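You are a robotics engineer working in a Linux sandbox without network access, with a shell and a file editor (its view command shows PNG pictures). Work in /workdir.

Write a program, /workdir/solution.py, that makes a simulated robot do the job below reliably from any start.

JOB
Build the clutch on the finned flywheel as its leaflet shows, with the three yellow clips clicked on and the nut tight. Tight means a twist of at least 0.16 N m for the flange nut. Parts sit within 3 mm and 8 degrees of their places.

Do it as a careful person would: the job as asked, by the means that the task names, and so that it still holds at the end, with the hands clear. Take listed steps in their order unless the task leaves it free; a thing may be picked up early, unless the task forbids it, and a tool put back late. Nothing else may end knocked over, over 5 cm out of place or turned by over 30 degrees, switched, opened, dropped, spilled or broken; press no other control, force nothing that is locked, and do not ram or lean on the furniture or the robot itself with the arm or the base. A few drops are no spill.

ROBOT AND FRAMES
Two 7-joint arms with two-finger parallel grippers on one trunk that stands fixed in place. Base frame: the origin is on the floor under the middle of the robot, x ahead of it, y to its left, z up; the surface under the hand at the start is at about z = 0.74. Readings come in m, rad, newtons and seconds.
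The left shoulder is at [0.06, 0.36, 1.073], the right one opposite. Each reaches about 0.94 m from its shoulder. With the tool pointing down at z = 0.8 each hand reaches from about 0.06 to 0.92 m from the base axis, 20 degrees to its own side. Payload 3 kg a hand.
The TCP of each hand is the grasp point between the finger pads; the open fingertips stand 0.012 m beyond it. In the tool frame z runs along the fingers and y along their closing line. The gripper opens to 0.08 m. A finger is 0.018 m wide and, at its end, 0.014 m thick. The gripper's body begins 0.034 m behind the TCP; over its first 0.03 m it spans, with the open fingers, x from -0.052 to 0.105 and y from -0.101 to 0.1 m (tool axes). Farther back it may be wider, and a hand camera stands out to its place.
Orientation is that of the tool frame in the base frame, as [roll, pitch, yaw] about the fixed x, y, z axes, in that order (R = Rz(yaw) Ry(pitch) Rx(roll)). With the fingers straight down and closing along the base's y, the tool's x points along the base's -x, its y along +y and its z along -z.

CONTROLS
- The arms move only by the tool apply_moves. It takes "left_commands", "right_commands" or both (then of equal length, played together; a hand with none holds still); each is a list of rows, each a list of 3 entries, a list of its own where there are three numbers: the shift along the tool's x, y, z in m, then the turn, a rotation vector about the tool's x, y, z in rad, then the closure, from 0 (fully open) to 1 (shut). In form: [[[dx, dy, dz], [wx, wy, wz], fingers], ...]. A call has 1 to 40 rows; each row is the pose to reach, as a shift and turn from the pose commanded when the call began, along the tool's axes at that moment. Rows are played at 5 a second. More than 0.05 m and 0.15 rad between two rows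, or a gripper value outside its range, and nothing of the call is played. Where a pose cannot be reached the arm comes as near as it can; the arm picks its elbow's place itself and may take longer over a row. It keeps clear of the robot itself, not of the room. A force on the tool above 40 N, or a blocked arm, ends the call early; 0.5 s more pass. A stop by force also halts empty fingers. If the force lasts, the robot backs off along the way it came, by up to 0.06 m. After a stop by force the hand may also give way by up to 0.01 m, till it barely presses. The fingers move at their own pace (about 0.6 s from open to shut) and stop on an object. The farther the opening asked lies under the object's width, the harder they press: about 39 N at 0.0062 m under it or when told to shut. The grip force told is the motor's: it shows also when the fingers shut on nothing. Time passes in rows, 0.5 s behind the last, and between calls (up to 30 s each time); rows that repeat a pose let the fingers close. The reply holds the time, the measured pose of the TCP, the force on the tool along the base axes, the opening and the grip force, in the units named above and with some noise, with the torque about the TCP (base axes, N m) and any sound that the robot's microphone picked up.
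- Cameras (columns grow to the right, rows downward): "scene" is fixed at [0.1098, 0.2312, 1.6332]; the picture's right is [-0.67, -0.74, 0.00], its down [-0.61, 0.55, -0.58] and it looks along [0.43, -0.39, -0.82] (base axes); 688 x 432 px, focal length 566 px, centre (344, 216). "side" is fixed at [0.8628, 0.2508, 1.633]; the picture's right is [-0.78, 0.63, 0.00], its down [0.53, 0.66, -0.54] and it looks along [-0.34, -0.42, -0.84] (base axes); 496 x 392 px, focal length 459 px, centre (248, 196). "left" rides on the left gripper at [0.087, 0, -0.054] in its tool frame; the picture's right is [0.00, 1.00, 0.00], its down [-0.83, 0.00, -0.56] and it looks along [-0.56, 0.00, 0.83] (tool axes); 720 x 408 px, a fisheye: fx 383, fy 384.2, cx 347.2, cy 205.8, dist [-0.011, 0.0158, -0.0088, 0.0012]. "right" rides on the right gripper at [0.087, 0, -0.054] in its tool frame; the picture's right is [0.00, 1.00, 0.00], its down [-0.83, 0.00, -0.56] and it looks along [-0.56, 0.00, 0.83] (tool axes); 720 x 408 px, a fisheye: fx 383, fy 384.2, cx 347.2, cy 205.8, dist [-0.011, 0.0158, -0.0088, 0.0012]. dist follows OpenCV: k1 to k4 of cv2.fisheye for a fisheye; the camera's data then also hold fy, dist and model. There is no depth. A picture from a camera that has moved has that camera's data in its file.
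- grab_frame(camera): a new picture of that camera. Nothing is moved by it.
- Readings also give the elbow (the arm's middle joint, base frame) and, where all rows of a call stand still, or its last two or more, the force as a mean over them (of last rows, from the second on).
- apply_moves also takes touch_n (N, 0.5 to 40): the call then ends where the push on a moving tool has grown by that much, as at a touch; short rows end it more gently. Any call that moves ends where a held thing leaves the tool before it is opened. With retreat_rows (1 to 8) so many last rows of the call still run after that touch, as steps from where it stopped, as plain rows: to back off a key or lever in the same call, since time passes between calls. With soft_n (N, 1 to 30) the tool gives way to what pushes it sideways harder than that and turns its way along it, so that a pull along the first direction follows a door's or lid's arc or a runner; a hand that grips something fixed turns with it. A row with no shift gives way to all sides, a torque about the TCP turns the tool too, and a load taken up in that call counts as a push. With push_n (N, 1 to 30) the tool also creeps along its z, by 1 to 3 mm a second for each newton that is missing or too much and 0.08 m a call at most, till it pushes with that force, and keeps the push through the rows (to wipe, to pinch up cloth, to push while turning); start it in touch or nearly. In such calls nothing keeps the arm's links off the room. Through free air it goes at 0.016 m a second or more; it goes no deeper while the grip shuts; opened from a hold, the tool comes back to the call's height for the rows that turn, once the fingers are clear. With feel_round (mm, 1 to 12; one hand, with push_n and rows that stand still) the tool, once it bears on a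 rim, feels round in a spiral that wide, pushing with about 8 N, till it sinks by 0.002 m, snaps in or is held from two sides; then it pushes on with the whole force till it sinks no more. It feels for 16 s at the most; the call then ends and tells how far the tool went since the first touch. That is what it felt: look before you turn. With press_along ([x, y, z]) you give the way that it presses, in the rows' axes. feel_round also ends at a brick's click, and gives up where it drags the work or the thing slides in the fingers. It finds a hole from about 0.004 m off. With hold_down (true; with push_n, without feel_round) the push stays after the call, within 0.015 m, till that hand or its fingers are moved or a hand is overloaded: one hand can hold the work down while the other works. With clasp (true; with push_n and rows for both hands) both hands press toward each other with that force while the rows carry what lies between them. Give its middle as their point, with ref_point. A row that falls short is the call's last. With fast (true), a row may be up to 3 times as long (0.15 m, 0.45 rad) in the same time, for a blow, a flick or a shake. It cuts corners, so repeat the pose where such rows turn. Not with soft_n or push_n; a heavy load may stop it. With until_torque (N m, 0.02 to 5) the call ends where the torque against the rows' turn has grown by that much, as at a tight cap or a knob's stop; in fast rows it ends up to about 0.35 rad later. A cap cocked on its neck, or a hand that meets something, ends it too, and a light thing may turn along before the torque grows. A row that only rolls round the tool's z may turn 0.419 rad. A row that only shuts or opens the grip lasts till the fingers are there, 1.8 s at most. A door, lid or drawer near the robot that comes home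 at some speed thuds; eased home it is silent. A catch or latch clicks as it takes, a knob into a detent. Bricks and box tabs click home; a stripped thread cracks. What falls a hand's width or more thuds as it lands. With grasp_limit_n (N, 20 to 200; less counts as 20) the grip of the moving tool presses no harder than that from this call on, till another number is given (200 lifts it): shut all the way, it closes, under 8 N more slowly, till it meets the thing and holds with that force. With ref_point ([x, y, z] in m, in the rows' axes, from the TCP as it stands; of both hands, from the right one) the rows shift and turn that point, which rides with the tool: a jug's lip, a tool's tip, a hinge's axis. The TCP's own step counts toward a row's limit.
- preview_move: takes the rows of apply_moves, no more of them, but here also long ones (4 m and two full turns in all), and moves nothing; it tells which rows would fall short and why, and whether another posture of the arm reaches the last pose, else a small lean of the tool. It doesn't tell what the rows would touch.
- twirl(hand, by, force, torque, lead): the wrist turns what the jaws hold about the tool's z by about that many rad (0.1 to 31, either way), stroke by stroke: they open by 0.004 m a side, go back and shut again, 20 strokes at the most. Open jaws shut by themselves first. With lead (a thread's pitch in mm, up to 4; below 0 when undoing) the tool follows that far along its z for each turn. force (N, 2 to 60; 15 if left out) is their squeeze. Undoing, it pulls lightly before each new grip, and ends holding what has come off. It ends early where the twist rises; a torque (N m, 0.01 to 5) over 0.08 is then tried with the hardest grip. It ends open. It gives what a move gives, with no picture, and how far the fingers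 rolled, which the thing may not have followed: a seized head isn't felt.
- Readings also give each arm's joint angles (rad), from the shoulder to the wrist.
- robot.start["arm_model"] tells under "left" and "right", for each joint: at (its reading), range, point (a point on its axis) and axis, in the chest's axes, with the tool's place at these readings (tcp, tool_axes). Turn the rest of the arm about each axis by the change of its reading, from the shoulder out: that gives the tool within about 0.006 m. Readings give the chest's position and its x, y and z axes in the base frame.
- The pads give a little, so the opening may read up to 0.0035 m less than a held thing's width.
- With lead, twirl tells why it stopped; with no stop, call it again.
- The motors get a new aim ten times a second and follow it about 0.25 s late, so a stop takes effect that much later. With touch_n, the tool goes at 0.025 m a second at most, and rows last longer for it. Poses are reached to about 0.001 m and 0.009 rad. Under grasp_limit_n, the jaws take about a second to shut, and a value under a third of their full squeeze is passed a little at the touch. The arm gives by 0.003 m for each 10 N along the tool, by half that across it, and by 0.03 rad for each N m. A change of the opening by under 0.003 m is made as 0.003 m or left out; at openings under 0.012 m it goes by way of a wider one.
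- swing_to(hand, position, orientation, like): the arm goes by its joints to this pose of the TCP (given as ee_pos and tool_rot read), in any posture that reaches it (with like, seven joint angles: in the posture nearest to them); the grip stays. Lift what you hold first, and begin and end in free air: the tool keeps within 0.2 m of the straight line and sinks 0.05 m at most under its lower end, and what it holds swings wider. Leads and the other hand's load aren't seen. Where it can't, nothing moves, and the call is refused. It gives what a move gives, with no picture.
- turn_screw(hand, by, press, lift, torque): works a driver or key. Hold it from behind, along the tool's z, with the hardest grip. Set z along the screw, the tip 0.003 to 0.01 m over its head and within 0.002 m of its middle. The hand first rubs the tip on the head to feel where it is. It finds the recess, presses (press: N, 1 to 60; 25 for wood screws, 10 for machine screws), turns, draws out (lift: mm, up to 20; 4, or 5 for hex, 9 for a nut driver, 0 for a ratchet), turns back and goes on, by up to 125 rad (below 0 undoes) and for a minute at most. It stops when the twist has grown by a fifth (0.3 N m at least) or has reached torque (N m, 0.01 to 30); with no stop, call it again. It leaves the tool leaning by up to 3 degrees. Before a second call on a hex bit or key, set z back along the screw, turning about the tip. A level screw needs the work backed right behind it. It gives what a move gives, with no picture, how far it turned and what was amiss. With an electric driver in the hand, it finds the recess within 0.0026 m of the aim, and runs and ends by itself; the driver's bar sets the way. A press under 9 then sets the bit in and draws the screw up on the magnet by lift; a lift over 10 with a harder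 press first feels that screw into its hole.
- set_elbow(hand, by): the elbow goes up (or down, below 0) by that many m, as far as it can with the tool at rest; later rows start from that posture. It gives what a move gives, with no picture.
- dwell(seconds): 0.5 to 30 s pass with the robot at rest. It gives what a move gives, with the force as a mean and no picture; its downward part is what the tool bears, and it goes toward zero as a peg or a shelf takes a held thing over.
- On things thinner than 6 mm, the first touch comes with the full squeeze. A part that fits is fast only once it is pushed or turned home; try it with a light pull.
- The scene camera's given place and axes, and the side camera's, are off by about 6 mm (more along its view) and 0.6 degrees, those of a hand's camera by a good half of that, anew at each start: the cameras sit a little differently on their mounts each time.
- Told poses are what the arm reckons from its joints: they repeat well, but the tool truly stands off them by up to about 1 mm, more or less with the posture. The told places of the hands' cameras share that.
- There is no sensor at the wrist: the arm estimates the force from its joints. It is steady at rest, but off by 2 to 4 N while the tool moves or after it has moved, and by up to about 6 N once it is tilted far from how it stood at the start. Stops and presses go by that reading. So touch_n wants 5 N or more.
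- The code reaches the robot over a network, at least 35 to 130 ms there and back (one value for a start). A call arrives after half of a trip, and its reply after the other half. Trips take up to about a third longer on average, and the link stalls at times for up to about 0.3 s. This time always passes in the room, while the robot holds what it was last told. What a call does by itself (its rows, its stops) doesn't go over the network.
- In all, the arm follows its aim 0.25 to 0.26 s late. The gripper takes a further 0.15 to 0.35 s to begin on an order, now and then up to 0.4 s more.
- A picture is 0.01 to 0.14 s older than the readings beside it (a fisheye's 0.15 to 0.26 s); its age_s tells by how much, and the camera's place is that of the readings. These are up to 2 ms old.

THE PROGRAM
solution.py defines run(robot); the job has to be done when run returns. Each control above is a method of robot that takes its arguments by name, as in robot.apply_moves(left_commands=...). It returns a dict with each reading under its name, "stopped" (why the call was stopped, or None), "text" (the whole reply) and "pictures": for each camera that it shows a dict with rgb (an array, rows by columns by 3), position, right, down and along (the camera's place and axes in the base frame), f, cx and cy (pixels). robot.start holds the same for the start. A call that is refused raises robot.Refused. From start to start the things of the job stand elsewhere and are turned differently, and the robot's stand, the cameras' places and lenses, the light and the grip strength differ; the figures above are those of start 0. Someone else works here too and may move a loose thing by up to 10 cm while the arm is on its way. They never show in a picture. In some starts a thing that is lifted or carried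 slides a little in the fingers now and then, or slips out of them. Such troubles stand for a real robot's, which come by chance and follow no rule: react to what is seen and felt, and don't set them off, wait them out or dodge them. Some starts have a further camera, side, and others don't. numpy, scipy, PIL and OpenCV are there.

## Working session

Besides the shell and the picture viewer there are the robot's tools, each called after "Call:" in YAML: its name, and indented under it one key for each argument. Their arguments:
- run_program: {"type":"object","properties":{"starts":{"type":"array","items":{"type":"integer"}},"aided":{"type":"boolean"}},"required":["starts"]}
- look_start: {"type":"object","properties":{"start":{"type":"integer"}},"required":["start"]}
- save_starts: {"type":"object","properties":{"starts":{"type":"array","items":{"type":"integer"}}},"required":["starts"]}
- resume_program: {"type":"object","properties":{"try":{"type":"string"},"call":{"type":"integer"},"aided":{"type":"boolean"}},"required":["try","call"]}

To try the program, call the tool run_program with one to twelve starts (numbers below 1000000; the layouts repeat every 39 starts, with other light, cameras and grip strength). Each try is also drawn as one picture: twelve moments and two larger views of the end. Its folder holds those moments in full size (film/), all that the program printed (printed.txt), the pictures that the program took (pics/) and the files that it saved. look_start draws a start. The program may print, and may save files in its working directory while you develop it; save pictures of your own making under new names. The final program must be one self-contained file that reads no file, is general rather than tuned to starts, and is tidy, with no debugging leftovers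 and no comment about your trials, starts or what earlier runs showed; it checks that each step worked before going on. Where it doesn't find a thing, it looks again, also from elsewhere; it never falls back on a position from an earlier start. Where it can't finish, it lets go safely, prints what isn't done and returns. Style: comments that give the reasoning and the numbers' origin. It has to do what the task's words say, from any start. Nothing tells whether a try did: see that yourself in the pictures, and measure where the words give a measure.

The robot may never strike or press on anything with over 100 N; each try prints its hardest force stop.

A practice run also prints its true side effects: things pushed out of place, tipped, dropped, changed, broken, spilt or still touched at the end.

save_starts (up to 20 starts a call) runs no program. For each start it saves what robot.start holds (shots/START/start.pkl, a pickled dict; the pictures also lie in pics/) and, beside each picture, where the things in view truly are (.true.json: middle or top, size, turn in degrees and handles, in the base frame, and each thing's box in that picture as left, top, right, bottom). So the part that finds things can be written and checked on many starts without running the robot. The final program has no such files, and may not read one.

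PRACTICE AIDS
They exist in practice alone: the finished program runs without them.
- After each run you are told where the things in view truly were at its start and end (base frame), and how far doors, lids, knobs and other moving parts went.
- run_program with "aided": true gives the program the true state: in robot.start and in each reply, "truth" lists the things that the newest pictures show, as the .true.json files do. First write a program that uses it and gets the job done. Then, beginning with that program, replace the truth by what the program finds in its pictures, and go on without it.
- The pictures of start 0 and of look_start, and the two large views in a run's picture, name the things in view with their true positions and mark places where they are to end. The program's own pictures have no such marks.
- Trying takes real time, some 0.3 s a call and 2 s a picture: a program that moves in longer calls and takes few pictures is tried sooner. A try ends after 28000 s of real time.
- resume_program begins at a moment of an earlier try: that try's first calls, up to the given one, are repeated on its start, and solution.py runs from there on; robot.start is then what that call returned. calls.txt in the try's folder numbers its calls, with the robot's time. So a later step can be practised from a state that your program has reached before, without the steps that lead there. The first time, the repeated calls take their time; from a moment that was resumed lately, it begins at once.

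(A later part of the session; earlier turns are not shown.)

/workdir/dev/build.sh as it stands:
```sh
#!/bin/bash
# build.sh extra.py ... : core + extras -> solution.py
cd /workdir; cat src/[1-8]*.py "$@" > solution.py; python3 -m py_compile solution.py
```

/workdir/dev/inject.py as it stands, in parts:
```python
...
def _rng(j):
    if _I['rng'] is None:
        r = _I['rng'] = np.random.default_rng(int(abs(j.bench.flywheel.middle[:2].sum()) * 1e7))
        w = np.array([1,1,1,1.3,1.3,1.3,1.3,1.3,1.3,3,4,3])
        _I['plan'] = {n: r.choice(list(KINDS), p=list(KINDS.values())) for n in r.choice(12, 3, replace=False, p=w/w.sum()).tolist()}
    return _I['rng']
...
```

```bash
cd /workdir && grep -n "^ 217" runs/071_start208/log.txt | head -1; awk '$1>=198 && $1<=232' runs/071_start208/log.txt | grep -v "route ->" | cut -c1-200
```

```text
306: 217   288     . l [ 441.8 -195.1   22.2] o19.9 g29 F [2.3, 1.0, 5.4] Tz -0.1 e83 {'touch_n': 6} ['stopped in row 4 (left hand): the force on the tool passed its limit at 40 N (the readings are from after the ']
 198   256   . r [ 513.4 -303.6  100.5] o58.5 g0 F [0.0, 0.6, -3.0] Tz -0.07 e-332  
 198   256   make_sure shoe
 199   257    . r [ 473.  -299.2  110. ] o58.5 g0 F [1.1, 0.2, -1.1] Tz -0.07 e-344 swing 
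 201   258     look -> pic 48 yaw 2.93 lean -0.00
 201   258     measure_flywheel -> [ 486.8 -302.2   -0. ] y75.4 t0.00 m0.71
 201   258    find_on_seat -> shoe [ 0.2 -0.1  0.5] y0.7 t0.02 m0.91 
 201   258  mount ======== shoe
 201   258   examine shoe [830.7  48.6   0. ] y-167.3 t0.00 left yaw -3.69 lean -0.45 feel 0
 202   263    . r [ 380.  -359.5  309.3] o58.5 g0 F [0.0, 0.2, -2.7] Tz 0.02 e-360 swing 
 203   268    . l [783.   46.9 100.5] o80.1 g0 F [1.6, -0.8, 0.3] Tz 0.08 e242 swing 
 205   269    look -> pic 49 yaw -3.69 lean -0.45
 205   269    locate -> True shoe [831.4  46.8  -0. ] y-167.2 t0.00 m1.00 
 205   269   fetch shoe
 205   269    take shoe [831.4  46.8  -0. ] y-167.2 t0.00 left yaw -3.69 lean -0.45 feel 0
 206   272     . l [783.   46.9 100.8] o34.2 g0 F [1.7, -1.0, 0.3] Tz 0.07 e242  
 207   273     . l [804.   32.2  49.2] o34.2 g0 F [2.7, 1.1, 0.7] Tz -0.01 e236  
 209   274     look -> pic 50 yaw -3.69 lean -0.45
 210   275     . l [807.8  30.3  39.6] o34.2 g0 F [1.9, 1.9, 0.5] Tz -0.14 e237  
 211   277     . l [817.1  24.8  18.9] o34.2 g0 F [2.7, -0.2, 0.1] Tz 0.04 e233 {'touch_n': 8} 
 212   278     . l [817.2  24.8  18.9] o22.4 g30 F [1.2, 0.2, 0.9] Tz 0.05 e232  
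 214   279     look -> pic 51 yaw -3.69 lean -0.45
 214   279       refit shoe [0.2 0.3 0.1] m0.28
 215   281     . l [811.7  28.6  33.9] o22.4 g29 F [1.8, 0.4, -0.9] Tz -0.04 e236  
 215   281    put_down shoe
 216   286      . l [ 439.7 -192.    28.9] o22.1 g30 F [1.6, 1.1, -1.3] Tz -0.11 e86  
 216   286     carry -> True
 217   288     . l [ 441.8 -195.1   22.2] o19.9 g29 F [2.3, 1.0, 5.4] Tz -0.1 e83 {'touch_n': 6} ['stopped in row 4 (left hand): the force on the tool passed its limit at 40 N (the readings are from a
 218   290     . l [ 441.9 -195.    22.2] o33.9 g0 F [3.5, 0.8, 0.0] Tz -0.09 e83  
 219   291     . l [ 408.9 -175.5   97.5] o33.9 g0 F [3.0, -1.1, -1.2] Tz -0.05 e118  
 220   292     . l [ 409.  -176.1  100.9] o33.9 g0 F [2.0, -0.3, -0.2] Tz -0.15 e121  
 220   292  mount ======== shoe
 220   292   examine shoe [ 454.8 -171.4    0.1] y-165.7 t0.00 right yaw 0.81 lean 0.00 feel 0
 221   296    . l [379.5 360.2 310. ] o33.9 g0 F [0.8, -1.1, 0.8] Tz 0.05 e361 swing 
 222   298    . r [ 439.2 -192.6  100.6] o58.5 g0 F [-1.7, 0.9, -3.5] Tz -0.05 e-315 swing 
 224   300    look -> pic 52 yaw 0.81 lean 0.00
 224   300    locate -> True shoe [ 455.3 -172.3    0.1] y-166.3 t0.00 m0.98 
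 224   300   take shoe [ 455.3 -172.3    0.1] y-166.3 t0.00 right yaw 0.80 lean 0.00 feel 0
 225   301    . r [ 439.2 -192.8  100.6] o67.5 g0 F [-1.9, 0.7, -3.5] Tz -0.04 e-315  
 226   303    . r [ 439.2 -192.8  100.6] o59.4 g0 F [-1.8, 0.8, -3.5] Tz -0.04 e-315  
 227   304    . r [ 439.3 -194.1   47.6] o59.4 g0 F [0.0, 0.3, 0.9] Tz 0.01 e-296  
 229   305    look -> pic 53 yaw 0.80 lean 0.00
 230   306    . r [ 439.6 -193.8   39.8] o59.4 g0 F [-0.6, -0.5, -2.0] Tz -0.01 e-294  
 231   307    . r [ 439.5 -193.8   39.9] o59.4 g0 F [-0.8, -0.2, -2.2] Tz -0.1 e-294  
 232   308    . r [ 438.4 -194.    39. ] o59.4 g0 F [1.0, 0.8, -1.3] Tz 0.04 e-294  
```

```bash
cd /workdir && sed -i 's/w = np.array(\[1,1,1,1.3,1.3,1.3,1.3,1.3,1.3,3,4,3\])/w = np.array(globals().get("WEIGHTS", [1,1,1,1.3,1.3,1.3,1.3,1.3,1.3,3,4,3]), float)/' dev/inject.py && cat > tmp/k1.py <<'E'

KINDS = dict(aside=0.1, flywheel=0.2, near=0.7)
WEIGHTS = [1,1,1,2,2,2,0.5,0.5,0.5,10,6,0.5]
E
dev/build.sh dev/trace.py tmp/k1.py dev/inject.py && awk 'length>120' src/*.py
```

```text
(no output)
```

Call:
run_program:
  starts: [210,211,212,213,214,215,216,217]

```text
start 210: the program ran to its end; ended at 2131 s after 1638 calls; force stops 0; side effects: none; picture: runs/072_start210/film.png
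truly, at the start (base frame, m): finned flywheel middle [0.459, -0.076, 0.776], turned -97.0 degrees; copper shim middle [0.595, 0.086, 0.756], turned -90.0 degrees; clutch shoe middle [0.504, 0.055, 0.746], turned 71.0 degrees; copper shim middle [0.595, 0.04, 0.756], turned -90.0 degrees; clutch shoe middle [0.717, 0.141, 0.746], turned -133.0 degrees; copper shim middle [0.595, -0.006, 0.756], turned -90.0 degrees; clutch shoe middle [0.564, 0.212, 0.746], turned 116.0 degrees; bronze bush middle [0.671, -0.351, 0.756], turned -73.0 degrees; clutch drum middle [0.497, -0.206, 0.76], turned -93.0 degrees; pivot clip middle [0.731, -0.184, 0.744], turned 63.0 degrees; pivot clip middle [0.62, -0.431, 0.744], turned -11.0 degrees; pivot clip middle [0.645, -0.192, 0.744], turned -133.0 degrees; flange nut middle [0.763, -0.096, 0.747], turned 84.0 degrees; valve cap middle [0.595, 0.281, 0.751], turned -90.0 degrees; valve cap middle [0.595, 0.353, 0.751], turned -90.0 degrees; inlet strainer middle [0.68, 0.32, 0.766], turned -90.0 degrees
truly, at the end (base frame, m): finned flywheel middle [0.474, -0.074, 0.776], turned -125.0 degrees; copper shim middle [0.477, -0.049, 0.761], turned 175.0 degrees; clutch shoe middle [0.462, -0.055, 0.768], turned 85.0 degrees; copper shim middle [0.451, -0.085, 0.761], turned -65.0 degrees; clutch shoe middle [0.496, -0.073, 0.768], turned -34.0 degrees; copper shim middle [0.494, -0.089, 0.761], turned -102.0 degrees; clutch shoe middle [0.464, -0.094, 0.768], turned -154.0 degrees; clutch drum middle [0.475, -0.074, 0.782], turned -171.0 degrees; pivot clip middle [0.476, -0.049, 0.778], turned -24.0 degrees; flange nut middle [0.474, -0.074, 0.809], turned 128.0 degrees; valve cap middle [0.595, 0.353, 0.751], turned -90.0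 degrees; valve cap middle [0.595, 0.425, 0.751], turned -90.0 degrees; valve cap middle [0.595, 0.281, 0.751], turned -90.0 degrees; inlet strainer middle [0.68, 0.32, 0.766], turned -90.0 degrees; sealing ring middle [0.68, 0.415, 0.757], turned -90.0 degrees
Setback 1: the shim has left the fingers.
INJECT shoe flywheel [ 460. -143.]
Setback 2: the shoe has left the fingers.
INJECT shoe rack [591. 112.]
Setback 3: the shoe has left the fingers.
Setback 4: the clip has left the fingers.
Setback 5: the clip is not where it was.
Setback 6: the drum has left the fingers.
INJECT drum near 5.9 [463. -71.]
Setback 7: the drum has left the fingers.
Setback 8: the flywheel is not where it was.
Setback 9: the nut has left the fingers.
Setback 10: the nut has left the fingers.
Setback 11: the nut has left the fingers.
Putting it back, as the nut has slid in the fingers.
The clutch is built.

start 211: the program ran to its end; ended at 1978 s after 1471 calls; force stops 0; side effects: none; picture: runs/072_start211/film.png
truly, at the start (base frame, m): finned flywheel middle [0.624, -0.105, 0.776], turned 78.0 degrees; copper shim middle [0.695, 0.086, 0.756], turned -90.0 degrees; clutch shoe middle [0.602, 0.03, 0.746], turned 125.0 degrees; copper shim middle [0.697, 0.054, 0.747], turned -90.0 degrees; clutch shoe middle [0.628, 0.128, 0.746], turned 78.0 degrees; copper shim middle [0.696, 0.009, 0.747], turned -82.0 degrees; clutch shoe middle [0.634, -0.209, 0.746], turned 95.0 degrees; bronze bush middle [0.735, -0.262, 0.756], turned -123.0 degrees; clutch drum middle [0.873, -0.415, 0.76], turned 120.0 degrees; pivot clip middle [0.686, -0.301, 0.744], turned 28.0 degrees; pivot clip middle [0.841, -0.094, 0.744], turned -50.0 degrees; pivot clip middle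 [0.769, -0.175, 0.744], turned -69.0 degrees; flange nut middle [0.663, -0.365, 0.747], turned 90.0 degrees; valve cap middle [0.695, 0.281, 0.751], turned -90.0 degrees; valve cap middle [0.695, 0.353, 0.751], turned -90.0 degrees; inlet strainer middle [0.78, 0.32, 0.766], turned -90.0 degrees
truly, at the end (base frame, m): finned flywheel middle [0.642, -0.103, 0.776], turned 44.0 degrees; copper shim middle [0.667, -0.097, 0.761], turned -4.0 degrees; clutch shoe middle [0.656, -0.086, 0.768], turned 14.0 degrees; copper shim middle [0.624, -0.085, 0.761], turned 134.0 degrees; clutch shoe middle [0.65, -0.125, 0.768], turned -106.0 degrees; copper shim middle [0.635, -0.128, 0.761], turned -83.0 degrees; clutch shoe middle [0.62, -0.1, 0.768], turned 135.0 degrees; bronze bush middle [0.642, -0.103, 0.786], turned 34.0 degrees; clutch drum middle [0.642, -0.103, 0.782], turned 103.0 degrees; pivot clip middle [0.624, -0.085, 0.778], turned -22.0 degrees; pivot clip middle [0.666, -0.097, 0.778], turned 67.0 degrees; pivot clip middle [0.634, -0.128, 0.778], turned -151.0 degrees; flange nut middle [0.642, -0.103, 0.809], turned 50.0 degrees; valve cap middle [0.695, 0.353, 0.751], turned -90.0 degrees; valve cap middle [0.695, 0.425, 0.751], turned -90.0 degrees; valve cap middle [0.695, 0.281, 0.751], turned -90.0 degrees
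Putting it back, as the shim has slid in the fingers.
Setback 1: the clip is not where it was.
INJECT bush flywheel [ 639. -128.]
Setback 2: the bush has left the fingers.
INJECT drum near 0.9 [ 623. -104.]
Setback 3: the drum has left the fingers.
Setback 4: no hand can get at the drum.
Setback 5: no hand can get at the drum.
Setback 6: no hand can get at the drum.
INJECT nut near 1.4 [ 626. -103.]
Setback 7: the nut has left the fingers.
The clutch is built.

start 212: the program ran to its end; ended at 2318 s after 1657 calls; force stops 0; side effects: none; picture: runs/072_start212/film.png
truly, at the start (base frame, m): finned flywheel middle [0.58, -0.146, 0.776], turned 5.0 degrees; copper shim middle [0.645, 0.086, 0.756], turned -90.0 degrees; clutch shoe middle [0.589, -0.034, 0.746], turned 123.0 degrees; copper shim middle [0.645, 0.04, 0.756], turned -90.0 degrees; clutch shoe middle [0.515, 0.017, 0.746], turned 61.0 degrees; copper shim middle [0.645, -0.006, 0.756], turned -90.0 degrees; clutch shoe middle [0.733, -0.187, 0.746], turned -138.0 degrees; bronze bush middle [0.751, 0.097, 0.756], turned -15.0 degrees; clutch drum middle [0.761, -0.396, 0.76], turned 13.0 degrees; pivot clip middle [0.691, -0.009, 0.744], turned -150.0 degrees; pivot clip middle [0.564, -0.37, 0.744], turned 22.0 degrees; pivot clip middle [0.598, -0.306, 0.744], turned -141.0 degrees; flange nut middle [0.643, -0.332, 0.747], turned 59.0 degrees; valve cap middle [0.645, 0.281, 0.751], turned -90.0 degrees; valve cap middle [0.645, 0.353, 0.751], turned -90.0 degrees
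truly, at the end (base frame, m): finned flywheel middle [0.593, -0.143, 0.776], turned -15.0 degrees; copper shim middle [0.6, -0.118, 0.761], turned -177.0 degrees; clutch shoe middle [0.585, -0.123, 0.768], turned 76.0 degrees; clutch shoe middle [0.615, -0.146, 0.768], turned -44.0 degrees; clutch shoe middle [0.58, -0.161, 0.768], turned -165.0 degrees; bronze bush middle [0.593, -0.143, 0.786], turned -37.0 degrees; clutch drum middle [0.593, -0.143, 0.782], turned -55.0 degrees; flange nut middle [0.593, -0.143, 0.809], turned 65.0 degrees; valve cap middle [0.645, 0.353, 0.751], turned -90.0 degrees; valve cap middle [0.645, 0.425, 0.751], turned -90.0 degrees; valve cap middle [0.645, 0.281, 0.751], turned -90.0 degrees
INJECT shoe near 4.1 [ 560. -131.]
Setback 1: the shoe has left the fingers.
Setback 2: a shoe was not to be seen on the table.
Setback 3: a shoe was not to be seen on the table.
Setback 4: the bush is not where it was.
INJECT bush near 1.4 [ 580. -148.]
Setback 5: the bush has left the fingers.
INJECT drum near 3.0 [ 578. -143.]
Setback 6: the drum has left the fingers.
Setback 7: no hand can get at the drum.
Setback 8: no hand can get at the drum.
The clutch is built.

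start 213: the program ran to its end; ended at 2597 s after 1941 calls; force stops 7, the hardest at 40 N; side effects: none; picture: runs/072_start213/film.png
truly, at the start (base frame, m): finned flywheel middle [0.564, -0.081, 0.776], turned 23.0 degrees; copper shim middle [0.695, 0.086, 0.756], turned -90.0 degrees; clutch shoe middle [0.866, -0.159, 0.746], turned -159.0 degrees; copper shim middle [0.691, 0.029, 0.751], turned -96.0 degrees; clutch shoe middle [0.589, 0.115, 0.746], turned -10.0 degrees; copper shim middle [0.695, -0.006, 0.756], turned -90.0 degrees; clutch shoe middle [0.861, 0.09, 0.746], turned -175.0 degrees; bronze bush middle [0.746, -0.313, 0.756], turned 180.0 degrees; clutch drum middle [0.581, -0.298, 0.76], turned -108.0 degrees; pivot clip middle [0.668, -0.159, 0.744], turned -108.0 degrees; pivot clip middle [0.738, -0.106, 0.744], turned 30.0 degrees; pivot clip middle [0.657, -0.393, 0.744], turned 5.0 degrees; flange nut middle [0.722, -0.414, 0.747], turned -140.0 degrees; valve cap middle [0.695, 0.281, 0.751], turned -90.0 degrees; valve cap middle [0.695, 0.353, 0.751], turned -90.0 degrees; inlet strainer middle [0.78, 0.32, 0.766], turned -90.0 degrees
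truly, at the end (base frame, m): finned flywheel middle [0.567, -0.079, 0.776], turned 19.0 degrees; copper shim middle [0.559, -0.055, 0.761], turned -163.0 degrees; clutch shoe middle [0.566, -0.102, 0.768], turned -132.0 degrees; copper shim middle [0.592, -0.085, 0.761], turned -167.0 degrees; clutch shoe middle [0.588, -0.069, 0.768], turned -13.0 degrees; copper shim middle [0.55, -0.099, 0.761], turned -34.0 degrees; clutch shoe middle [0.548, -0.067, 0.768], turned 109.0 degrees; bronze bush middle [0.567, -0.08, 0.786], turned 166.0 degrees; clutch drum middle [0.581, -0.298, 0.76], turned -108.0 degrees; pivot clip middle [0.592, -0.084, 0.778], turned -108.0 degrees; pivot clip middle [0.55, -0.099, 0.778], turned 31.0 degrees; pivot clip middle [0.559, -0.055, 0.778], turned -50.0 degrees; flange nut middle [0.722, -0.414, 0.747], turned -140.0 degrees; valve cap middle [0.695, 0.353, 0.751], turned -90.0 degrees; valve cap middle [0.695, 0.425, 0.751], turned -90.0 degrees; valve cap middle [0.695, 0.281, 0.751], turned -90.0 degrees
INJECT shim near 0.5 [ 548. -102.]
Setback 1: the shim has left the fingers.
INJECT shoe near 2.8 [ 565. -105.]
Setback 2: the shoe has left the fingers.
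Setback 3: the right hand did not get where it was sent.
Setback 4: the right hand did not get where it was sent.
Setback 5: the right hand did not get where it was sent.
Setback 6: the right hand did not get where it was sent.
Setback 7: the right hand did not get where it was sent.
Setback 8: a shoe was not to be seen on the table.
Setback 9: a shoe was not to be seen on the table.
INJECT bush near 2.9 [570. -79.]
Setback 10: the bush has left the fingers.
Setback 11: the right hand did not get where it was sent.
Setback 12: the right hand did not get where it was sent.
Given up, as the right hand did not get where it was sent. Not done: 1 x bush, 1 x drum, 1 x nut.

start 214: the program ran to its end; ended at 1665 s after 1209 calls; force stops 0; side effects: none; picture: runs/072_start214/film.png
truly, at the start (base frame, m): finned flywheel middle [0.751, 0.176, 0.776], turned -104.0 degrees; copper shim middle [0.595, 0.086, 0.756], turned -90.0 degrees; clutch shoe middle [0.598, -0.095, 0.746], turned -165.0 degrees; copper shim middle [0.595, 0.04, 0.756], turned -90.0 degrees; clutch shoe middle [0.753, -0.096, 0.746], turned -173.0 degrees; copper shim middle [0.599, 0.008, 0.747], turned -88.0 degrees; clutch shoe middle [0.453, 0.094, 0.746], turned -174.0 degrees; bronze bush middle [0.487, -0.101, 0.756], turned 112.0 degrees; clutch drum middle [0.686, -0.408, 0.76], turned 112.0 degrees; pivot clip middle [0.735, -0.208, 0.744], turned 54.0 degrees; pivot clip middle [0.52, -0.007, 0.744], turned -77.0 degrees; pivot clip middle [0.608, -0.27, 0.744], turned 115.0 degrees; flange nut middle [0.68, -0.096, 0.747], turned 14.0 degrees; valve cap middle [0.595, 0.281, 0.751], turned -90.0 degrees; inlet strainer middle [0.68, 0.32, 0.766],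 turned -90.0 degrees; valve cap middle [0.595, 0.353, 0.751], turned -90.0 degrees
truly, at the end (base frame, m): finned flywheel middle [0.716, 0.018, 0.776], turned -164.0 degrees; copper shim middle [0.692, 0.024, 0.761], turned -103.0 degrees; clutch shoe middle [0.719, 0.04, 0.768], turned 46.0 degrees; copper shim middle [0.724, -0.006, 0.761], turned -163.0 degrees; clutch shoe middle [0.734, 0.005, 0.768], turned -73.0 degrees; copper shim middle [0.734, 0.036, 0.761], turned -105.0 degrees; clutch shoe middle [0.695, 0.009, 0.768], turned 166.0 degrees; bronze bush middle [0.717, 0.018, 0.786], turned 40.0 degrees; clutch drum middle [0.717, 0.018, 0.782], turned 154.0 degrees; pivot clip middle [0.734, 0.037, 0.778], turned 82.0 degrees; pivot clip middle [0.692, 0.025, 0.778], turned -123.0 degrees; pivot clip middle [0.723, -0.006, 0.778], turned -144.0 degrees; flange nut middle [0.716, 0.018, 0.809], turned -25.0 degrees; valve cap middle [0.595, 0.353, 0.751], turned -90.0 degrees; valve cap middle [0.595, 0.425, 0.751], turned -90.0 degrees; valve cap middle [0.595, 0.281, 0.751], turned -90.0 degrees
Setback 1: the shoe is not where it was.
Putting it back, as the clip has slid in the fingers.
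INJECT clip near 0.7 [721. 127.]
Setback 2: the clip has left the fingers.
INJECT bush near 5.2 [700. 136.]
Setback 3: the bush has left the fingers.
INJECT drum flywheel [649. 156.]
Setback 4: the drum has left the fingers.
The clutch is built.

start 215: the program ran to its end; ended at 1578 s after 1133 calls; force stops 0; side effects: none; picture: runs/072_start215/film.png
truly, at the start (base frame, m): finned flywheel middle [0.734, 0.008, 0.776], turned -64.0 degrees; copper shim middle [0.595, 0.086, 0.756], turned -90.0 degrees; clutch shoe middle [0.625, -0.099, 0.746], turned 6.0 degrees; copper shim middle [0.595, 0.04, 0.756], turned -90.0 degrees; clutch shoe middle [0.718, -0.145, 0.746], turned 172.0 degrees; copper shim middle [0.595, -0.006, 0.756], turned -90.0 degrees; clutch shoe middle [0.518, 0.15, 0.746], turned 51.0 degrees; bronze bush middle [0.581, -0.285, 0.756], turned -11.0 degrees; clutch drum middle [0.727, -0.343, 0.76], turned -32.0 degrees; pivot clip middle [0.63, -0.348, 0.744], turned 12.0 degrees; pivot clip middle [0.754, -0.245, 0.744], turned -118.0 degrees; pivot clip middle [0.54, -0.138, 0.744], turned 114.0 degrees; flange nut middle [0.618, -0.216, 0.747], turned -62.0 degrees; valve cap middle [0.595, 0.281, 0.751], turned -90.0 degrees; inlet strainer middle [0.68, 0.32, 0.766], turned -90.0 degrees; air chamber middle [0.76, 0.32, 0.777], turned -90.0 degrees
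truly, at the end (base frame, m): finned flywheel middle [0.714, 0.014, 0.776], turned -71.0 degrees; copper shim middle [0.71, -0.011, 0.761], turned 62.0 degrees; clutch shoe middle [0.727, 0.032, 0.768], turned 20.0 degrees; copper shim middle [0.738, 0.022, 0.761], turned -161.0 degrees; clutch shoe middle [0.724, -0.007, 0.768], turned -101.0 degrees; copper shim middle [0.695, 0.03, 0.761], turned -130.0 degrees; clutch shoe middle [0.692, 0.015, 0.768], turned 139.0 degrees; bronze bush middle [0.714, 0.013, 0.786], turned -24.0 degrees; clutch drum middle [0.715, 0.013, 0.782], turned -11.0 degrees; pivot clip middle [0.709, -0.011, 0.778], turned 70.0 degrees; pivot clip middle [0.738, 0.022, 0.778], turned -159.0 degrees; pivot clip middle [0.695, 0.03, 0.778], turned 157.0 degrees; flange nut middle [0.714, 0.014, 0.809], turned -68.0 degrees; valve cap middle [0.595, 0.353, 0.751], turned -90.0 degrees; valve cap middle [0.595, 0.425, 0.751], turned -90.0 degrees; valve cap middle [0.595, 0.281, 0.751], turned -90.0 degrees
Setback 1: the shoe is not where it was.
INJECT clip rack [581. -17.]
Setback 2: the clip has left the fingers.
INJECT clip near 2.0 [709.  -4.]
Setback 3: the clip has left the fingers.
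INJECT bush near 3.5 [712.  18.]
Setback 4: the bush has left the fingers.
The clutch is built.

start 216: the program ran to its end; ended at 2143 s after 1616 calls; force stops 0; side effects: none; picture: runs/072_start216/film.png
truly, at the start (base frame, m): finned flywheel middle [0.729, -0.16, 0.776], turned -83.0 degrees; copper shim middle [0.645, 0.086, 0.756], turned -90.0 degrees; clutch shoe middle [0.653, 0.178, 0.746], turned -92.0 degrees; copper shim middle [0.645, 0.04, 0.756], turned -90.0 degrees; clutch shoe middle [0.558, -0.156, 0.746], turned -140.0 degrees; copper shim middle [0.645, -0.006, 0.756], turned -90.0 degrees; clutch shoe middle [0.556, -0.066, 0.746], turned -27.0 degrees; bronze bush middle [0.756, -0.026, 0.756], turned 177.0 degrees; clutch drum middle [0.752, -0.304, 0.76], turned -8.0 degrees; pivot clip middle [0.668, -0.409, 0.744], turned 163.0 degrees; pivot clip middle [0.486, -0.134, 0.744], turned 40.0 degrees; pivot clip middle [0.533, -0.363, 0.744], turned 8.0 degrees; flange nut middle [0.896, -0.376, 0.747], turned 41.0 degrees
truly, at the end (base frame, m): finned flywheel middle [0.736, -0.161, 0.776], turned -91.0 degrees; copper shim middle [0.762, -0.161, 0.761], turned -93.0 degrees; clutch shoe middle [0.715, -0.152, 0.768], turned 118.0 degrees; clutch shoe middle [0.739, -0.183, 0.768], turned -120.0 degrees; clutch shoe middle [0.755, -0.147, 0.768], turned -2.0 degrees; bronze bush middle [0.736, -0.161, 0.786], turned 150.0 degrees; clutch drum middle [0.737, -0.161, 0.782], turned -31.0 degrees; pivot clip middle [0.724, -0.139, 0.778], turned 177.0 degrees; pivot clip middle [0.723, -0.183, 0.778], turned -111.0 degrees; pivot clip middle [0.761, -0.161, 0.778], turned -37.0 degrees; flange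 nut middle [0.736, -0.161, 0.809], turned 122.0 degrees; valve cap middle [0.645, 0.353, 0.751], turned -90.0 degrees; valve cap middle [0.645, 0.425, 0.751], turned -90.0 degrees; valve cap middle [0.645, 0.281, 0.751], turned -90.0 degrees
Setback 1: the shim would not go on.
INJECT shoe rack [621.  -3.]
Setback 2: the shoe has left the fingers.
Setback 3: the shoe has left the fingers.
Setback 4: the shoe has left the fingers.
INJECT clip near 2.3 [ 716. -184.]
Setback 5: the clip has left the fingers.
Setback 6: a clip was not to be seen on the table.
Setback 7: the clip would not go on.
Setback 8: the clip has left the fingers.
INJECT bush near 1.1 [ 723. -159.]
Setback 9: the bush has left the fingers.
The clutch is built.

start 217: the program ran to its end; ended at 2364 s after 1752 calls; force stops 1, the hardest at 40 N; side effects: none; picture: runs/072_start217/film.png
truly, at the start (base frame, m): finned flywheel middle [0.748, -0.07, 0.776], turned 1.0 degrees; copper shim middle [0.595, 0.086, 0.756], turned -90.0 degrees; clutch shoe middle [0.699, 0.03, 0.746], turned -139.0 degrees; copper shim middle [0.595, 0.039, 0.756], turned -88.0 degrees; clutch shoe middle [0.659, 0.138, 0.746], turned -159.0 degrees; copper shim middle [0.596, -0.006, 0.756], turned -90.0 degrees; clutch shoe middle [0.517, -0.209, 0.746], turned 119.0 degrees; bronze bush middle [0.63, -0.126, 0.756], turned -8.0 degrees; clutch drum middle [0.594, -0.397, 0.76], turned 3.0 degrees; pivot clip middle [0.633, -0.083, 0.744], turned 106.0 degrees; pivot clip middle [0.537, -0.14, 0.744], turned -123.0 degrees; pivot clip middle [0.565, -0.265, 0.744], turned -117.0 degrees; flange nut middle [0.658, -0.236, 0.747], turned -123.0 degrees; valve cap middle [0.595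, 0.281, 0.751], turned -90.0 degrees; air chamber middle [0.76, 0.32, 0.777], turned -90.0 degrees; inlet strainer middle [0.68, 0.32, 0.766], turned -90.0 degrees
truly, at the end (base frame, m): finned flywheel middle [0.691, 0.007, 0.776], turned 27.0 degrees; clutch shoe middle [0.693, -0.015, 0.768], turned -121.0 degrees; copper shim middle [0.717, 0.005, 0.761], turned -95.0 degrees; clutch shoe middle [0.709, 0.02, 0.768], turned -2.0 degrees; copper shim middle [0.677, -0.015, 0.761], turned -100.0 degrees; clutch shoe middle [0.671, 0.017, 0.768], turned 117.0 degrees; bronze bush middle [0.692, 0.007, 0.786], turned -28.0 degrees; clutch drum middle [0.695, 0.005, 0.798], turned 29.0 degrees; pivot clip middle [0.677, -0.014, 0.778], turned 81.0 degrees; pivot clip middle [0.68, 0.03, 0.778], turned -171.0 degrees; pivot clip middle [0.717, 0.006, 0.778], turned -85.0 degrees; flange nut middle [0.658, -0.236, 0.747], turned -123.0 degrees; valve cap middle [0.595, 0.353, 0.751], turned -90.0 degrees; valve cap middle [0.595, 0.425, 0.751], turned -90.0 degrees; valve cap middle [0.595, 0.281, 0.751], turned -90.0 degrees; inlet strainer middle [0.68, 0.32, 0.766], turned -90.0 degrees
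Putting it back, as the shim has slid in the fingers.
Setback 1: the shim would not go on.
INJECT shoe flywheel [ 691. -116.]
Setback 2: the shoe has left the fingers.
Setback 3: the jaws closed to 0.0 mm on the shoe.
Setback 4: the jaws closed to 0.0 mm on the shoe.
Setback 5: the clip does not go home.
INJECT bush flywheel [676. -29.]
Setback 6: the bush has left the fingers.
INJECT drum near 3.7 [695.   4.]
Setback 7: the drum has left the fingers.
Setback 8: no hand can get at the drum.
Setback 9: no hand can get at the drum.
Setback 10: no hand can get at the drum.
Setback 11: no hand can get at the drum.
Setback 12: no hand can get at the drum.
Given up, as no hand can get at the drum. Not done: 1 x drum, 1 x nut.
```

```bash
cd /workdir; grep -B7 "did not get where" runs/072_start213/log.txt | grep -v "route ->" | cut -c1-210 | head -70
```

```text
 515   710     . r [ 768.8 -465.   140.7] o80.0 g0 F [0.8, 1.6, 1.8] Tz -0.07 e-380  
 516   712     . r [ 768.7 -465.7  180.6] o80.0 g0 F [1.4, 0.6, 1.7] Tz -0.01 e-379  
 517   714     . r [ 769.2 -465.5  300.7] o80.0 g0 F [0.8, -0.7, 2.2] Tz 0.11 e-396 swing 
 518   716     . r [ 768.3 -450.8  302. ] o80.0 g0 F [1.2, 3.0, 1.3] Tz 0.11 e-388 swing ['stopped (right hand): the force on the tool passed its limit at 40 N (the readings are from after the stop); t']
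 518   716  PRINT Setback 3: the right hand did not get where it was sent.
--
 630   865     . r [ 769.2 -465.   140.1] o80.0 g0 F [1.8, 1.0, 0.5] Tz -0.15 e-381  
 631   867     . r [ 769.  -464.8  181.3] o80.0 g0 F [1.0, 1.5, 2.0] Tz -0.13 e-380  
 632   869     . r [ 769.8 -464.   301.1] o80.0 g0 F [1.3, 0.9, 1.5] Tz -0.01 e-396 swing 
 633   871     . r [ 769.2 -453.9  302.4] o80.0 g0 F [-0.1, 2.5, 2.7] Tz -0.05 e-390 swing ['stopped (right hand): the force on the tool passed its limit at 40 N (the readings are from after the stop); t']
 633   871  PRINT Setback 4: the right hand did not get where it was sent.
--
 755  1036     . r [ 770.5 -465.   140.6] o80.0 g0 F [0.2, -0.3, 2.1] Tz -0.01 e-378  
 756  1037     . r [ 769.9 -465.   180.3] o80.0 g0 F [0.4, 1.6, 1.9] Tz 0.14 e-377  
 757  1039     . r [ 770.  -464.8  300. ] o80.0 g0 F [1.9, -0.2, 0.7] Tz -0.04 e-394 swing 
 758  1041     . r [ 769.7 -464.1  301.2] o80.0 g0 F [1.2, 0.4, 0.6] Tz 0.04 e-397 swing ['stopped (right hand): the force on the tool passed its limit at 40 N (the readings are from after the stop); t']
 758  1041  PRINT Setback 5: the right hand did not get where it was sent.
--
 870  1192     . r [ 774.6 -464.3  140.6] o80.0 g0 F [0.8, -0.1, 1.3] Tz -0.01 e-380  
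 871  1194     . r [ 774.5 -465.1  180.9] o80.0 g0 F [1.3, 0.1, 0.1] Tz -0.12 e-378  
 872  1196     . r [ 774.3 -465.   181.3] o80.0 g0 F [1.4, -0.2, 1.3] Tz 0.05 e-398 swing 
 873  1198     . r [ 774.2 -457.2  181. ] o80.0 g0 F [1.0, 0.4, 1.7] Tz 0.15 e-395 swing ['stopped (right hand): the force on the tool passed its limit at 40 N (the readings are from after the stop); t']
 873  1198  PRINT Setback 6: the right hand did not get where it was sent.
--
 994  1370     . r [ 771.5 -464.7  139.9] o80.0 g0 F [0.6, 0.6, 0.2] Tz -0.05 e-380  
 995  1372     . r [ 771.5 -465.1  180.3] o80.0 g0 F [1.7, 1.4, 0.9] Tz 0.06 e-379  
 996  1373     . r [ 771.7 -464.8  300.1] o80.0 g0 F [1.3, 0.3, 0.5] Tz 0.05 e-393 swing 
 997  1376     . r [ 770.9 -450.8  301.9] o80.0 g0 F [0.4, 1.6, 1.5] Tz 0.12 e-384 swing ['stopped (right hand): the force on the tool passed its limit at 40 N (the readings are from after the stop); t']
 997  1376  PRINT Setback 7: the right hand did not get where it was sent.
--
1822  2452     . r [ 775.3 -464.9  140.6] o80.0 g0 F [2.9, 0.4, 0.3] Tz -0.07 e-379  
1823  2454     . r [ 775.1 -465.   179.8] o80.0 g0 F [2.2, 0.7, 0.3] Tz -0.15 e-378  
1824  2455     . r [ 775.9 -464.5  179.5] o80.0 g0 F [2.4, 0.0, 1.0] Tz 0.05 e-396 swing 
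1825  2458     . r [ 775.8 -456.5  179.5] o80.0 g0 F [2.5, -0.8, 1.4] Tz 0.0 e-393 swing ['stopped (right hand): the force on the tool passed its limit at 40 N (the readings are from after the stop); t']
1825  2458  PRINT Setback 11: the right hand did not get where it was sent.
--
1937  2588     . r [ 769.1 -465.1  140.6] o80.0 g0 F [2.3, 0.9, -0.7] Tz -0.09 e-381  
1938  2590     . r [ 768.9 -464.6  180.3] o80.0 g0 F [2.8, 0.4, 0.2] Tz -0.09 e-378  
1939  2591     . r [ 768.9 -464.9  300.1] o80.0 g0 F [1.8, -1.4, 0.8] Tz 0.01 e-396 swing 
1940  2594     . r [ 768.8 -449.7  303.2] o80.0 g0 F [3.0, -0.1, 0.3] Tz 0.11 e-386 swing ['stopped (right hand): the force on the tool passed its limit at 40 N (the readings are from after the stop); t']
1940  2594  PRINT Setback 12: the right hand did not get where it was sent.
1940  2594  PRINT Given up, as the right hand did not get where it was sent. Not done: 1 x bush, 1 x drum, 1 x nut.
```

```bash
cd /workdir && for s in 211 212 217 210; do echo == $s; n=$(grep -n "INJECT drum" runs/072_start$s/log.txt | cut -d: -f1); sed -n "$n,\$p" runs/072_start$s/log.txt | grep "survey ->\|study -> drum\|take drum\|PRINT\|find_on_seat -> drum" | cut -c1-130 | head -24; done
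```

```text
== 211
 737   927   PRINT INJECT drum near 0.9 [ 623. -104.]
 740   931  PRINT Setback 3: the drum has left the fingers.
 781   977   survey -> fw [ 621.2 -104.1    0. ] y66.0 t0.00; nut [ 662. -364.]
 848  1049   survey -> fw [ 622.8 -105.1    0. ] y32.0 t0.00; nut [ 663. -364.]
 858  1069    study -> drum [ 625.2 -102.4   36.5] y-161.9 t0.07 ax [-0.05 -0.05  1.  ] 
 858  1069  PRINT Setback 4: no hand can get at the drum.
 898  1141   survey -> fw [ 621.6 -104.4    0. ] y-10.0 t0.00; nut [ 662. -365.]
 965  1214   survey -> fw [ 622.7 -104.9    0. ] y10.0 t0.00; nut [ 663. -364.]
 975  1235    study -> drum [ 625.2 -102.7   36.5] y-162.1 t0.07 ax [-0.05 -0.05  1.  ] 
 975  1235  PRINT Setback 5: no hand can get at the drum.
1015  1308   survey -> fw [ 621.5 -104.4    0. ] y-38.0 t0.00; nut [ 662. -365.]
1082  1379   survey -> fw [ 622.8 -104.7    0. ] y0.0 t0.00; nut [ 662. -365.]
1092  1399    study -> drum [ 625.5 -102.7   36.5] y-162.0 t0.07 ax [-0.05 -0.05  1.  ] 
1092  1399  PRINT Setback 6: no hand can get at the drum.
1132  1470   survey -> fw [ 621.2 -104.5    0. ] y-10.0 t0.00; nut [ 663. -364.]
1199  1542   survey -> fw [ 621.3 -105.1    0. ] y36.0 t0.00; nut [ 663. -364.]
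1237  1656   find_on_seat -> drum [ 1.2  1.8 14.8] y-11.9 t0.07 m0.94 
1248  1675   find_on_seat -> drum [0.6 0.3 1.2] y-11.6 t0.00 m0.89 
1268  1699   PRINT INJECT nut near 1.4 [ 626. -103.]
1271  1703  PRINT Setback 7: the nut has left the fingers.
1312  1749   survey -> fw [ 624.1 -104.7    0. ] y-60.0 t0.00; 
1379  1824   survey -> fw [ 623.9 -104.6    0. ] y-60.0 t0.00; 
1470  1975  PRINT The clutch is built.
== 212
1121  1529   PRINT INJECT drum near 3.0 [ 578. -143.]
1124  1533  PRINT Setback 6: the drum has left the fingers.
1165  1579   survey -> fw [ 576.  -147.1    0.2] y84.0 t0.00; nut [ 642. -332.]
1235  1658   survey -> fw [ 575.8 -148.1    0.2] y110.0 t0.00; nut [ 642. -332.]
1245  1680    study -> drum [ 579.8 -147.9   39.6] y61.4 t0.28 ax [-0.01  0.28  0.96] 
1245  1680  PRINT Setback 7: no hand can get at the drum.
1285  1753   survey -> fw [ 581.4 -153.9    0.2] y134.0 t0.00; nut [ 642. -332.]
1355  1833   survey -> fw [ 580.  -145.9    0.2] y102.0 t0.00; nut [ 642. -332.]
1365  1854    study -> drum [ 579.7 -148.    39.4] y61.5 t0.28 ax [-0.01  0.28  0.96] 
1365  1854  PRINT Setback 8: no hand can get at the drum.
1405  1929   survey -> fw [ 576.  -148.2    0.2] y122.0 t0.00; nut [ 641. -332.]
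1472  2005   survey -> fw [ 576.3 -148.4    0.2] y116.0 t0.00; nut [ 641. -332.]
1482  2024    study -> drum [ 579.5 -147.9   39.5] y2.4 t0.28 ax [-0.01  0.28  0.96] 
1482  2024    take drum [ 579.5 -147.9   39.5] y2.4 t0.28 right yaw 1.59 lean -0.80 feel 0
1506  2086   find_on_seat -> drum None m0.20 None
1509  2090   find_on_seat -> drum None m0.19 None
1512  2093   take drum [409.4   2.    0.3] y-28.9 t0.00 right yaw 0.80 lean 0.00 feel 1
1538  2128    find_on_seat -> drum [0.5 0.3 0.8] y-179.3 t0.00 m0.91 
1656  2314  PRINT The clutch is built.
== 217
1146  1482   PRINT INJECT drum near 3.7 [695.   4.]
1149  1487  PRINT Setback 7: the drum has left the fingers.
1190  1533   survey -> fw [694.8   7.5  -1.5] y86.0 t0.00; nut [ 655. -239.]
1260  1612   survey -> fw [694.9   7.   -1.5] y132.0 t0.00; nut [ 657. -238.]
1271  1636    study -> drum [690.3   8.3  39.6] y-92.5 t0.29 ax [ 0.25 -0.14  0.96] 
1271  1636  PRINT Setback 8: no hand can get at the drum.
1310  1706   survey -> fw [694.9   7.6  -1.5] y168.0 t0.00; nut [ 656. -238.]
1380  1786   survey -> fw [694.2   7.7  -1.5] y146.0 t0.00; nut [ 657. -238.]
1391  1810    study -> drum [690.4   8.4  39.7] y-92.6 t0.29 ax [ 0.25 -0.14  0.96] 
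1391  1810  PRINT Setback 9: no hand can get at the drum.
1430  1881   survey -> fw [695.3   7.4  -1.5] y90.0 t0.00; nut [ 657. -238.]
1500  1959   survey -> fw [694.3   7.8  -1.5] y130.0 t0.00; nut [ 657. -238.]
1511  1983    study -> drum [690.4   8.2  39.7] y-31.9 t0.29 ax [ 0.25 -0.14  0.96] 
1511  1983  PRINT Setback 10: no hand can get at the drum.
1550  2056   survey -> fw [695.1   7.1  -1.5] y136.0 t0.00; nut [ 657. -238.]
1620  2134   survey -> fw [694.2   7.5  -1.5] y-178.0 t0.00; nut [ 657. -238.]
1631  2156    study -> drum [690.4   8.2  39.6] y-92.6 t0.29 ax [ 0.25 -0.14  0.96] 
1631  2156  PRINT Setback 11: no hand can get at the drum.
1670  2227   survey -> fw [694.9   7.1  -1.5] y-158.0 t0.00; nut [ 656. -238.]
1740  2308   survey -> fw [694.1   7.3  -1.5] y-158.0 t0.00; nut [ 657. -238.]
1751  2331    study -> drum [690.4   8.4  39.5] y-92.8 t0.29 ax [ 0.25 -0.14  0.96] 
1751  2331  PRINT Setback 12: no hand can get at the drum.
1751  2331  PRINT Given up, as no hand can get at the drum. Not done: 1 x drum, 1 x nut.
== 210
1105  1407   PRINT INJECT drum near 5.9 [463. -71.]
1108  1411  PRINT Setback 7: the drum has left the fingers.
1150  1459   survey -> fw [465.1 -75.2   0.2] y126.0 t0.00; nut [763. -97.]
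1218  1538   survey -> fw [478.2 -54.4   0.2] y168.0 t0.00; nut [765. -96.]
1228  1558    study -> drum [460.1 -77.5  39.3] y22.8 t0.28 ax [0.1  0.26 0.96] 
1228  1558    take drum [460.1 -77.5  39.3] y22.8 t0.28 right yaw 1.19 lean 0.15 feel 0
1249  1615  PRINT Setback 8: the flywheel is not where it was.
1290  1660   survey -> fw [461.  -75.9   0.2] y-166.0 t0.00; drum [ 602. -240.]; nut [764. -97.]
1297  1673   find_on_seat -> drum None m0.22 None
1300  1676   find_on_seat -> drum None m0.22 None
1303  1680   take drum [ 602.1 -239.9    0.2] y16.1 t0.00 right yaw 0.28 lean 0.00 feel 1
1331  1715    find_on_seat -> drum [-0.2 -0.2  0.8] y-178.9 t0.00 m0.91 
1345  1731  PRINT Setback 9: the nut has left the fingers.
1387  1779   survey -> fw [461.7 -75.5   0.2] y-174.0 t0.00; nut [763. -97.]
1406  1807  PRINT Setback 10: the nut has left the fingers.
1449  1858   survey -> fw [461.3 -76.2   0.2] y-122.0 t0.00; nut [730. -96.]
1467  1886  PRINT Setback 11: the nut has left the fingers.
1509  1934   survey -> fw [461.3 -76.3   0.2] y-2.0 t0.00; nut [695. -92.]
1531  1966   PRINT Putting it back, as the nut has slid in the fingers.
1637  2127  PRINT The clutch is built.
```

```bash
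cd /workdir && awk '$1>=495 && $1<=522' runs/072_start213/log.txt | cut -c1-330; awk '$1>=862 && $1<=875' runs/072_start213/log.txt | cut -c1-200
```

```text
 495   655     . r [ 380.5 -360.2  310.1] o80.0 g0 F [1.5, 0.9, 1.8] Tz 0.02 e-360  
 495   655     route -> (1, True)
 496   659     . r [ 840.5 -257.4  110. ] o80.0 g0 F [-0.1, 1.4, 2.2] Tz 0.08 e-318 swing 
 498   660     look -> pic 128 yaw -0.00 lean 0.30
 498   660     route -> (1, True)
 499   665     . r [ 880.  -257.2  110.1] o80.0 g0 F [0.7, 0.8, 1.3] Tz -0.06 e-322 swing 
 501   666     look -> pic 129 yaw 3.15 lean -0.30
 501   666       any_way shoe [ 910.  -257.5] [ 916.8 -263.9   29.5] y-104.5 t1.66 merit 0.00 m0.54
 501   666    study -> None
 501   666    study ['shoe'] [ 922.5 -227.5]
 501   666    study -> None
 501   666    study ['shoe'] [ 911.7 -296.2]
 502   671     . r [ 880.  -257.1  110.1] o80.0 g0 F [0.6, 0.7, 1.3] Tz -0.06 e-322  
 502   671     route -> (1, True)
 503   676     . r [ 841.8 -296.   110.3] o80.0 g0 F [1.1, 1.2, 2.0] Tz 0.0 e-332 swing 
 505   677     look -> pic 130 yaw -0.00 lean 0.30
 505   677     route -> (1, True)
 506   682     . r [ 881.7 -295.9  110.1] o80.0 g0 F [0.1, 0.7, 2.1] Tz 0.1 e-336 swing 
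 508   683     look -> pic 131 yaw 3.14 lean -0.30
 508   683       any_way shoe [ 925.4 -266.6] [ 941.8 -269.2   35.9] y96.3 t1.46 merit 0.00 m0.55
 508   683       any_way shoe [ 971.8 -332.9] [1014.4 -349.1   17.9] y-12.2 t1.65 merit 0.00 m0.84
 508   683       any_way shoe [ 911.7 -296.2] [ 918.4 -301.4   29.2] y-102.7 t1.66 merit 0.00 m0.54
 508   683    study -> None
 508   683    study ['shoe'] [ 768.8 -535. ]
 509   694     . r [ 881.8 -296.   110.2] o80.0 g0 F [0.0, 0.6, 2.0] Tz 0.11 e-336  
 509   694     route -> (3, True)
 510   697     . r [ 510.5 -159.9  110.5] o80.0 g0 F [0.4, -0.3, 2.0] Tz 0.08 e-300 swing 
 511   704     . r [ 510.3 -159.5  110.3] o80.0 g0 F [1.0, 0.8, 1.0] Tz 0.03 e-296 swing 
 512   707     . r [ 769.4 -465.   109.7] o80.0 g0 F [0.5, 0.7, 1.6] Tz 0.02 e-382 swing 
 514   708     look -> pic 132 yaw -1.57 lean 0.30
 514   708     route -> (3, False)
 515   710     . r [ 768.8 -465.   140.7] o80.0 g0 F [0.8, 1.6, 1.8] Tz -0.07 e-380  
 515   710     route -> (3, False)
 516   712     . r [ 768.7 -465.7  180.6] o80.0 g0 F [1.4, 0.6, 1.7] Tz -0.01 e-379  
 516   712     route -> (3, False)
 517   714     . r [ 769.2 -465.5  300.7] o80.0 g0 F [0.8, -0.7, 2.2] Tz 0.11 e-396 swing 
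 518   716     . r [ 768.3 -450.8  302. ] o80.0 g0 F [1.2, 3.0, 1.3] Tz 0.11 e-388 swing ['stopped (right hand): the force on the tool passed its limit at 40 N (the readings are from after the stop); t']
 518   716  PRINT Setback 3: the right hand did not get where it was sent.
 518   716  prepare 
 518   716   survey {}
 518   716    route -> (1, True)
 519   719    . r [ 379.6 -360.2  310.3] o80.0 g0 F [1.1, 0.0, 2.5] Tz -0.04 e-358 swing 
 520   720    . l [380.7 359.6 310. ] o79.6 g0 F [-0.6, 0.0, 1.6] Tz 0.05 e359  
 520   720    route -> (1, True)
 521   722    . l [370.7 169.6 249.7] o79.6 g0 F [-0.9, 0.0, 1.1] Tz 0.08 e390 swing 
 862  1163    look -> pic 235 yaw -0.00 lean 0.00
 862  1163    route -> (1, True)
 863  1164    . r [369.4 -89.5 250.5] o80.0 g0 F [0.5, -0.2, 2.1] Tz 0.11 e-368 swing 
 865  1165    look -> pic 236 yaw -0.00 lean 0.00
 865  1165    map_out -> None
 865  1165   survey -> fw [563.7 -82.    0. ] y114.0 t0.00; drum [ 581. -297.]; bush [ 745. -312.]; shoe [859.  90.]; nut [ 721. -413.]; clip [ 738. -106.]; clip [ 668. -160.]; clip [ 656. -393.]
 865  1165   look_at_shims -> [695.7  41.1  -0.1] y90.0 t0.00
 865  1165   find_fallen spots [[688.0, 88.0], [906.0, -156.0], [910.0, -101.0], [901.0, -48.0], [908.0, -68.0], [912.0, -144.0], [918.0, -102.0], [908.0, -36.0], [920.0, -151.0], [915.0, -55.0], [912
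 865  1165    study ['shoe'] [ 357.8 -536.6]
 865  1165    study -> None
 865  1165    study ['shoe'] [ 775. -535.]
 866  1186     . r [370.4 -89.4 250.2] o80.0 g0 F [0.6, -0.4, 2.0] Tz 0.11 e-367  
 866  1186     route -> (1, True)
 867  1190     . r [ 775.4 -464.1  110. ] o80.0 g0 F [0.6, 0.4, 1.0] Tz 0.12 e-382 swing 
 869  1191     look -> pic 237 yaw -1.57 lean 0.30
 869  1191     route -> (3, False)
 870  1192     . r [ 774.6 -464.3  140.6] o80.0 g0 F [0.8, -0.1, 1.3] Tz -0.01 e-380  
 870  1192     route -> (3, False)
 871  1194     . r [ 774.5 -465.1  180.9] o80.0 g0 F [1.3, 0.1, 0.1] Tz -0.12 e-378  
 871  1194     route -> (3, False)
 872  1196     . r [ 774.3 -465.   181.3] o80.0 g0 F [1.4, -0.2, 1.3] Tz 0.05 e-398 swing 
 873  1198     . r [ 774.2 -457.2  181. ] o80.0 g0 F [1.0, 0.4, 1.7] Tz 0.15 e-395 swing ['stopped (right hand): the force on the tool passed its limit at 40 N (the readings are from after the stop); 
 873  1198  PRINT Setback 6: the right hand did not get where it was sent.
 873  1198  prepare 
 873  1198   survey {}
 873  1198    route -> (1, True)
 874  1202    . r [ 379.8 -360.2  309.8] o80.0 g0 F [0.6, 0.0, 1.3] Tz 0.08 e-360 swing 
 875  1203    . l [380.5 359.9 310.1] o79.6 g0 F [-1.3, 0.4, 0.1] Tz 0.0 e362  
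 875  1203    route -> (1, True)
```

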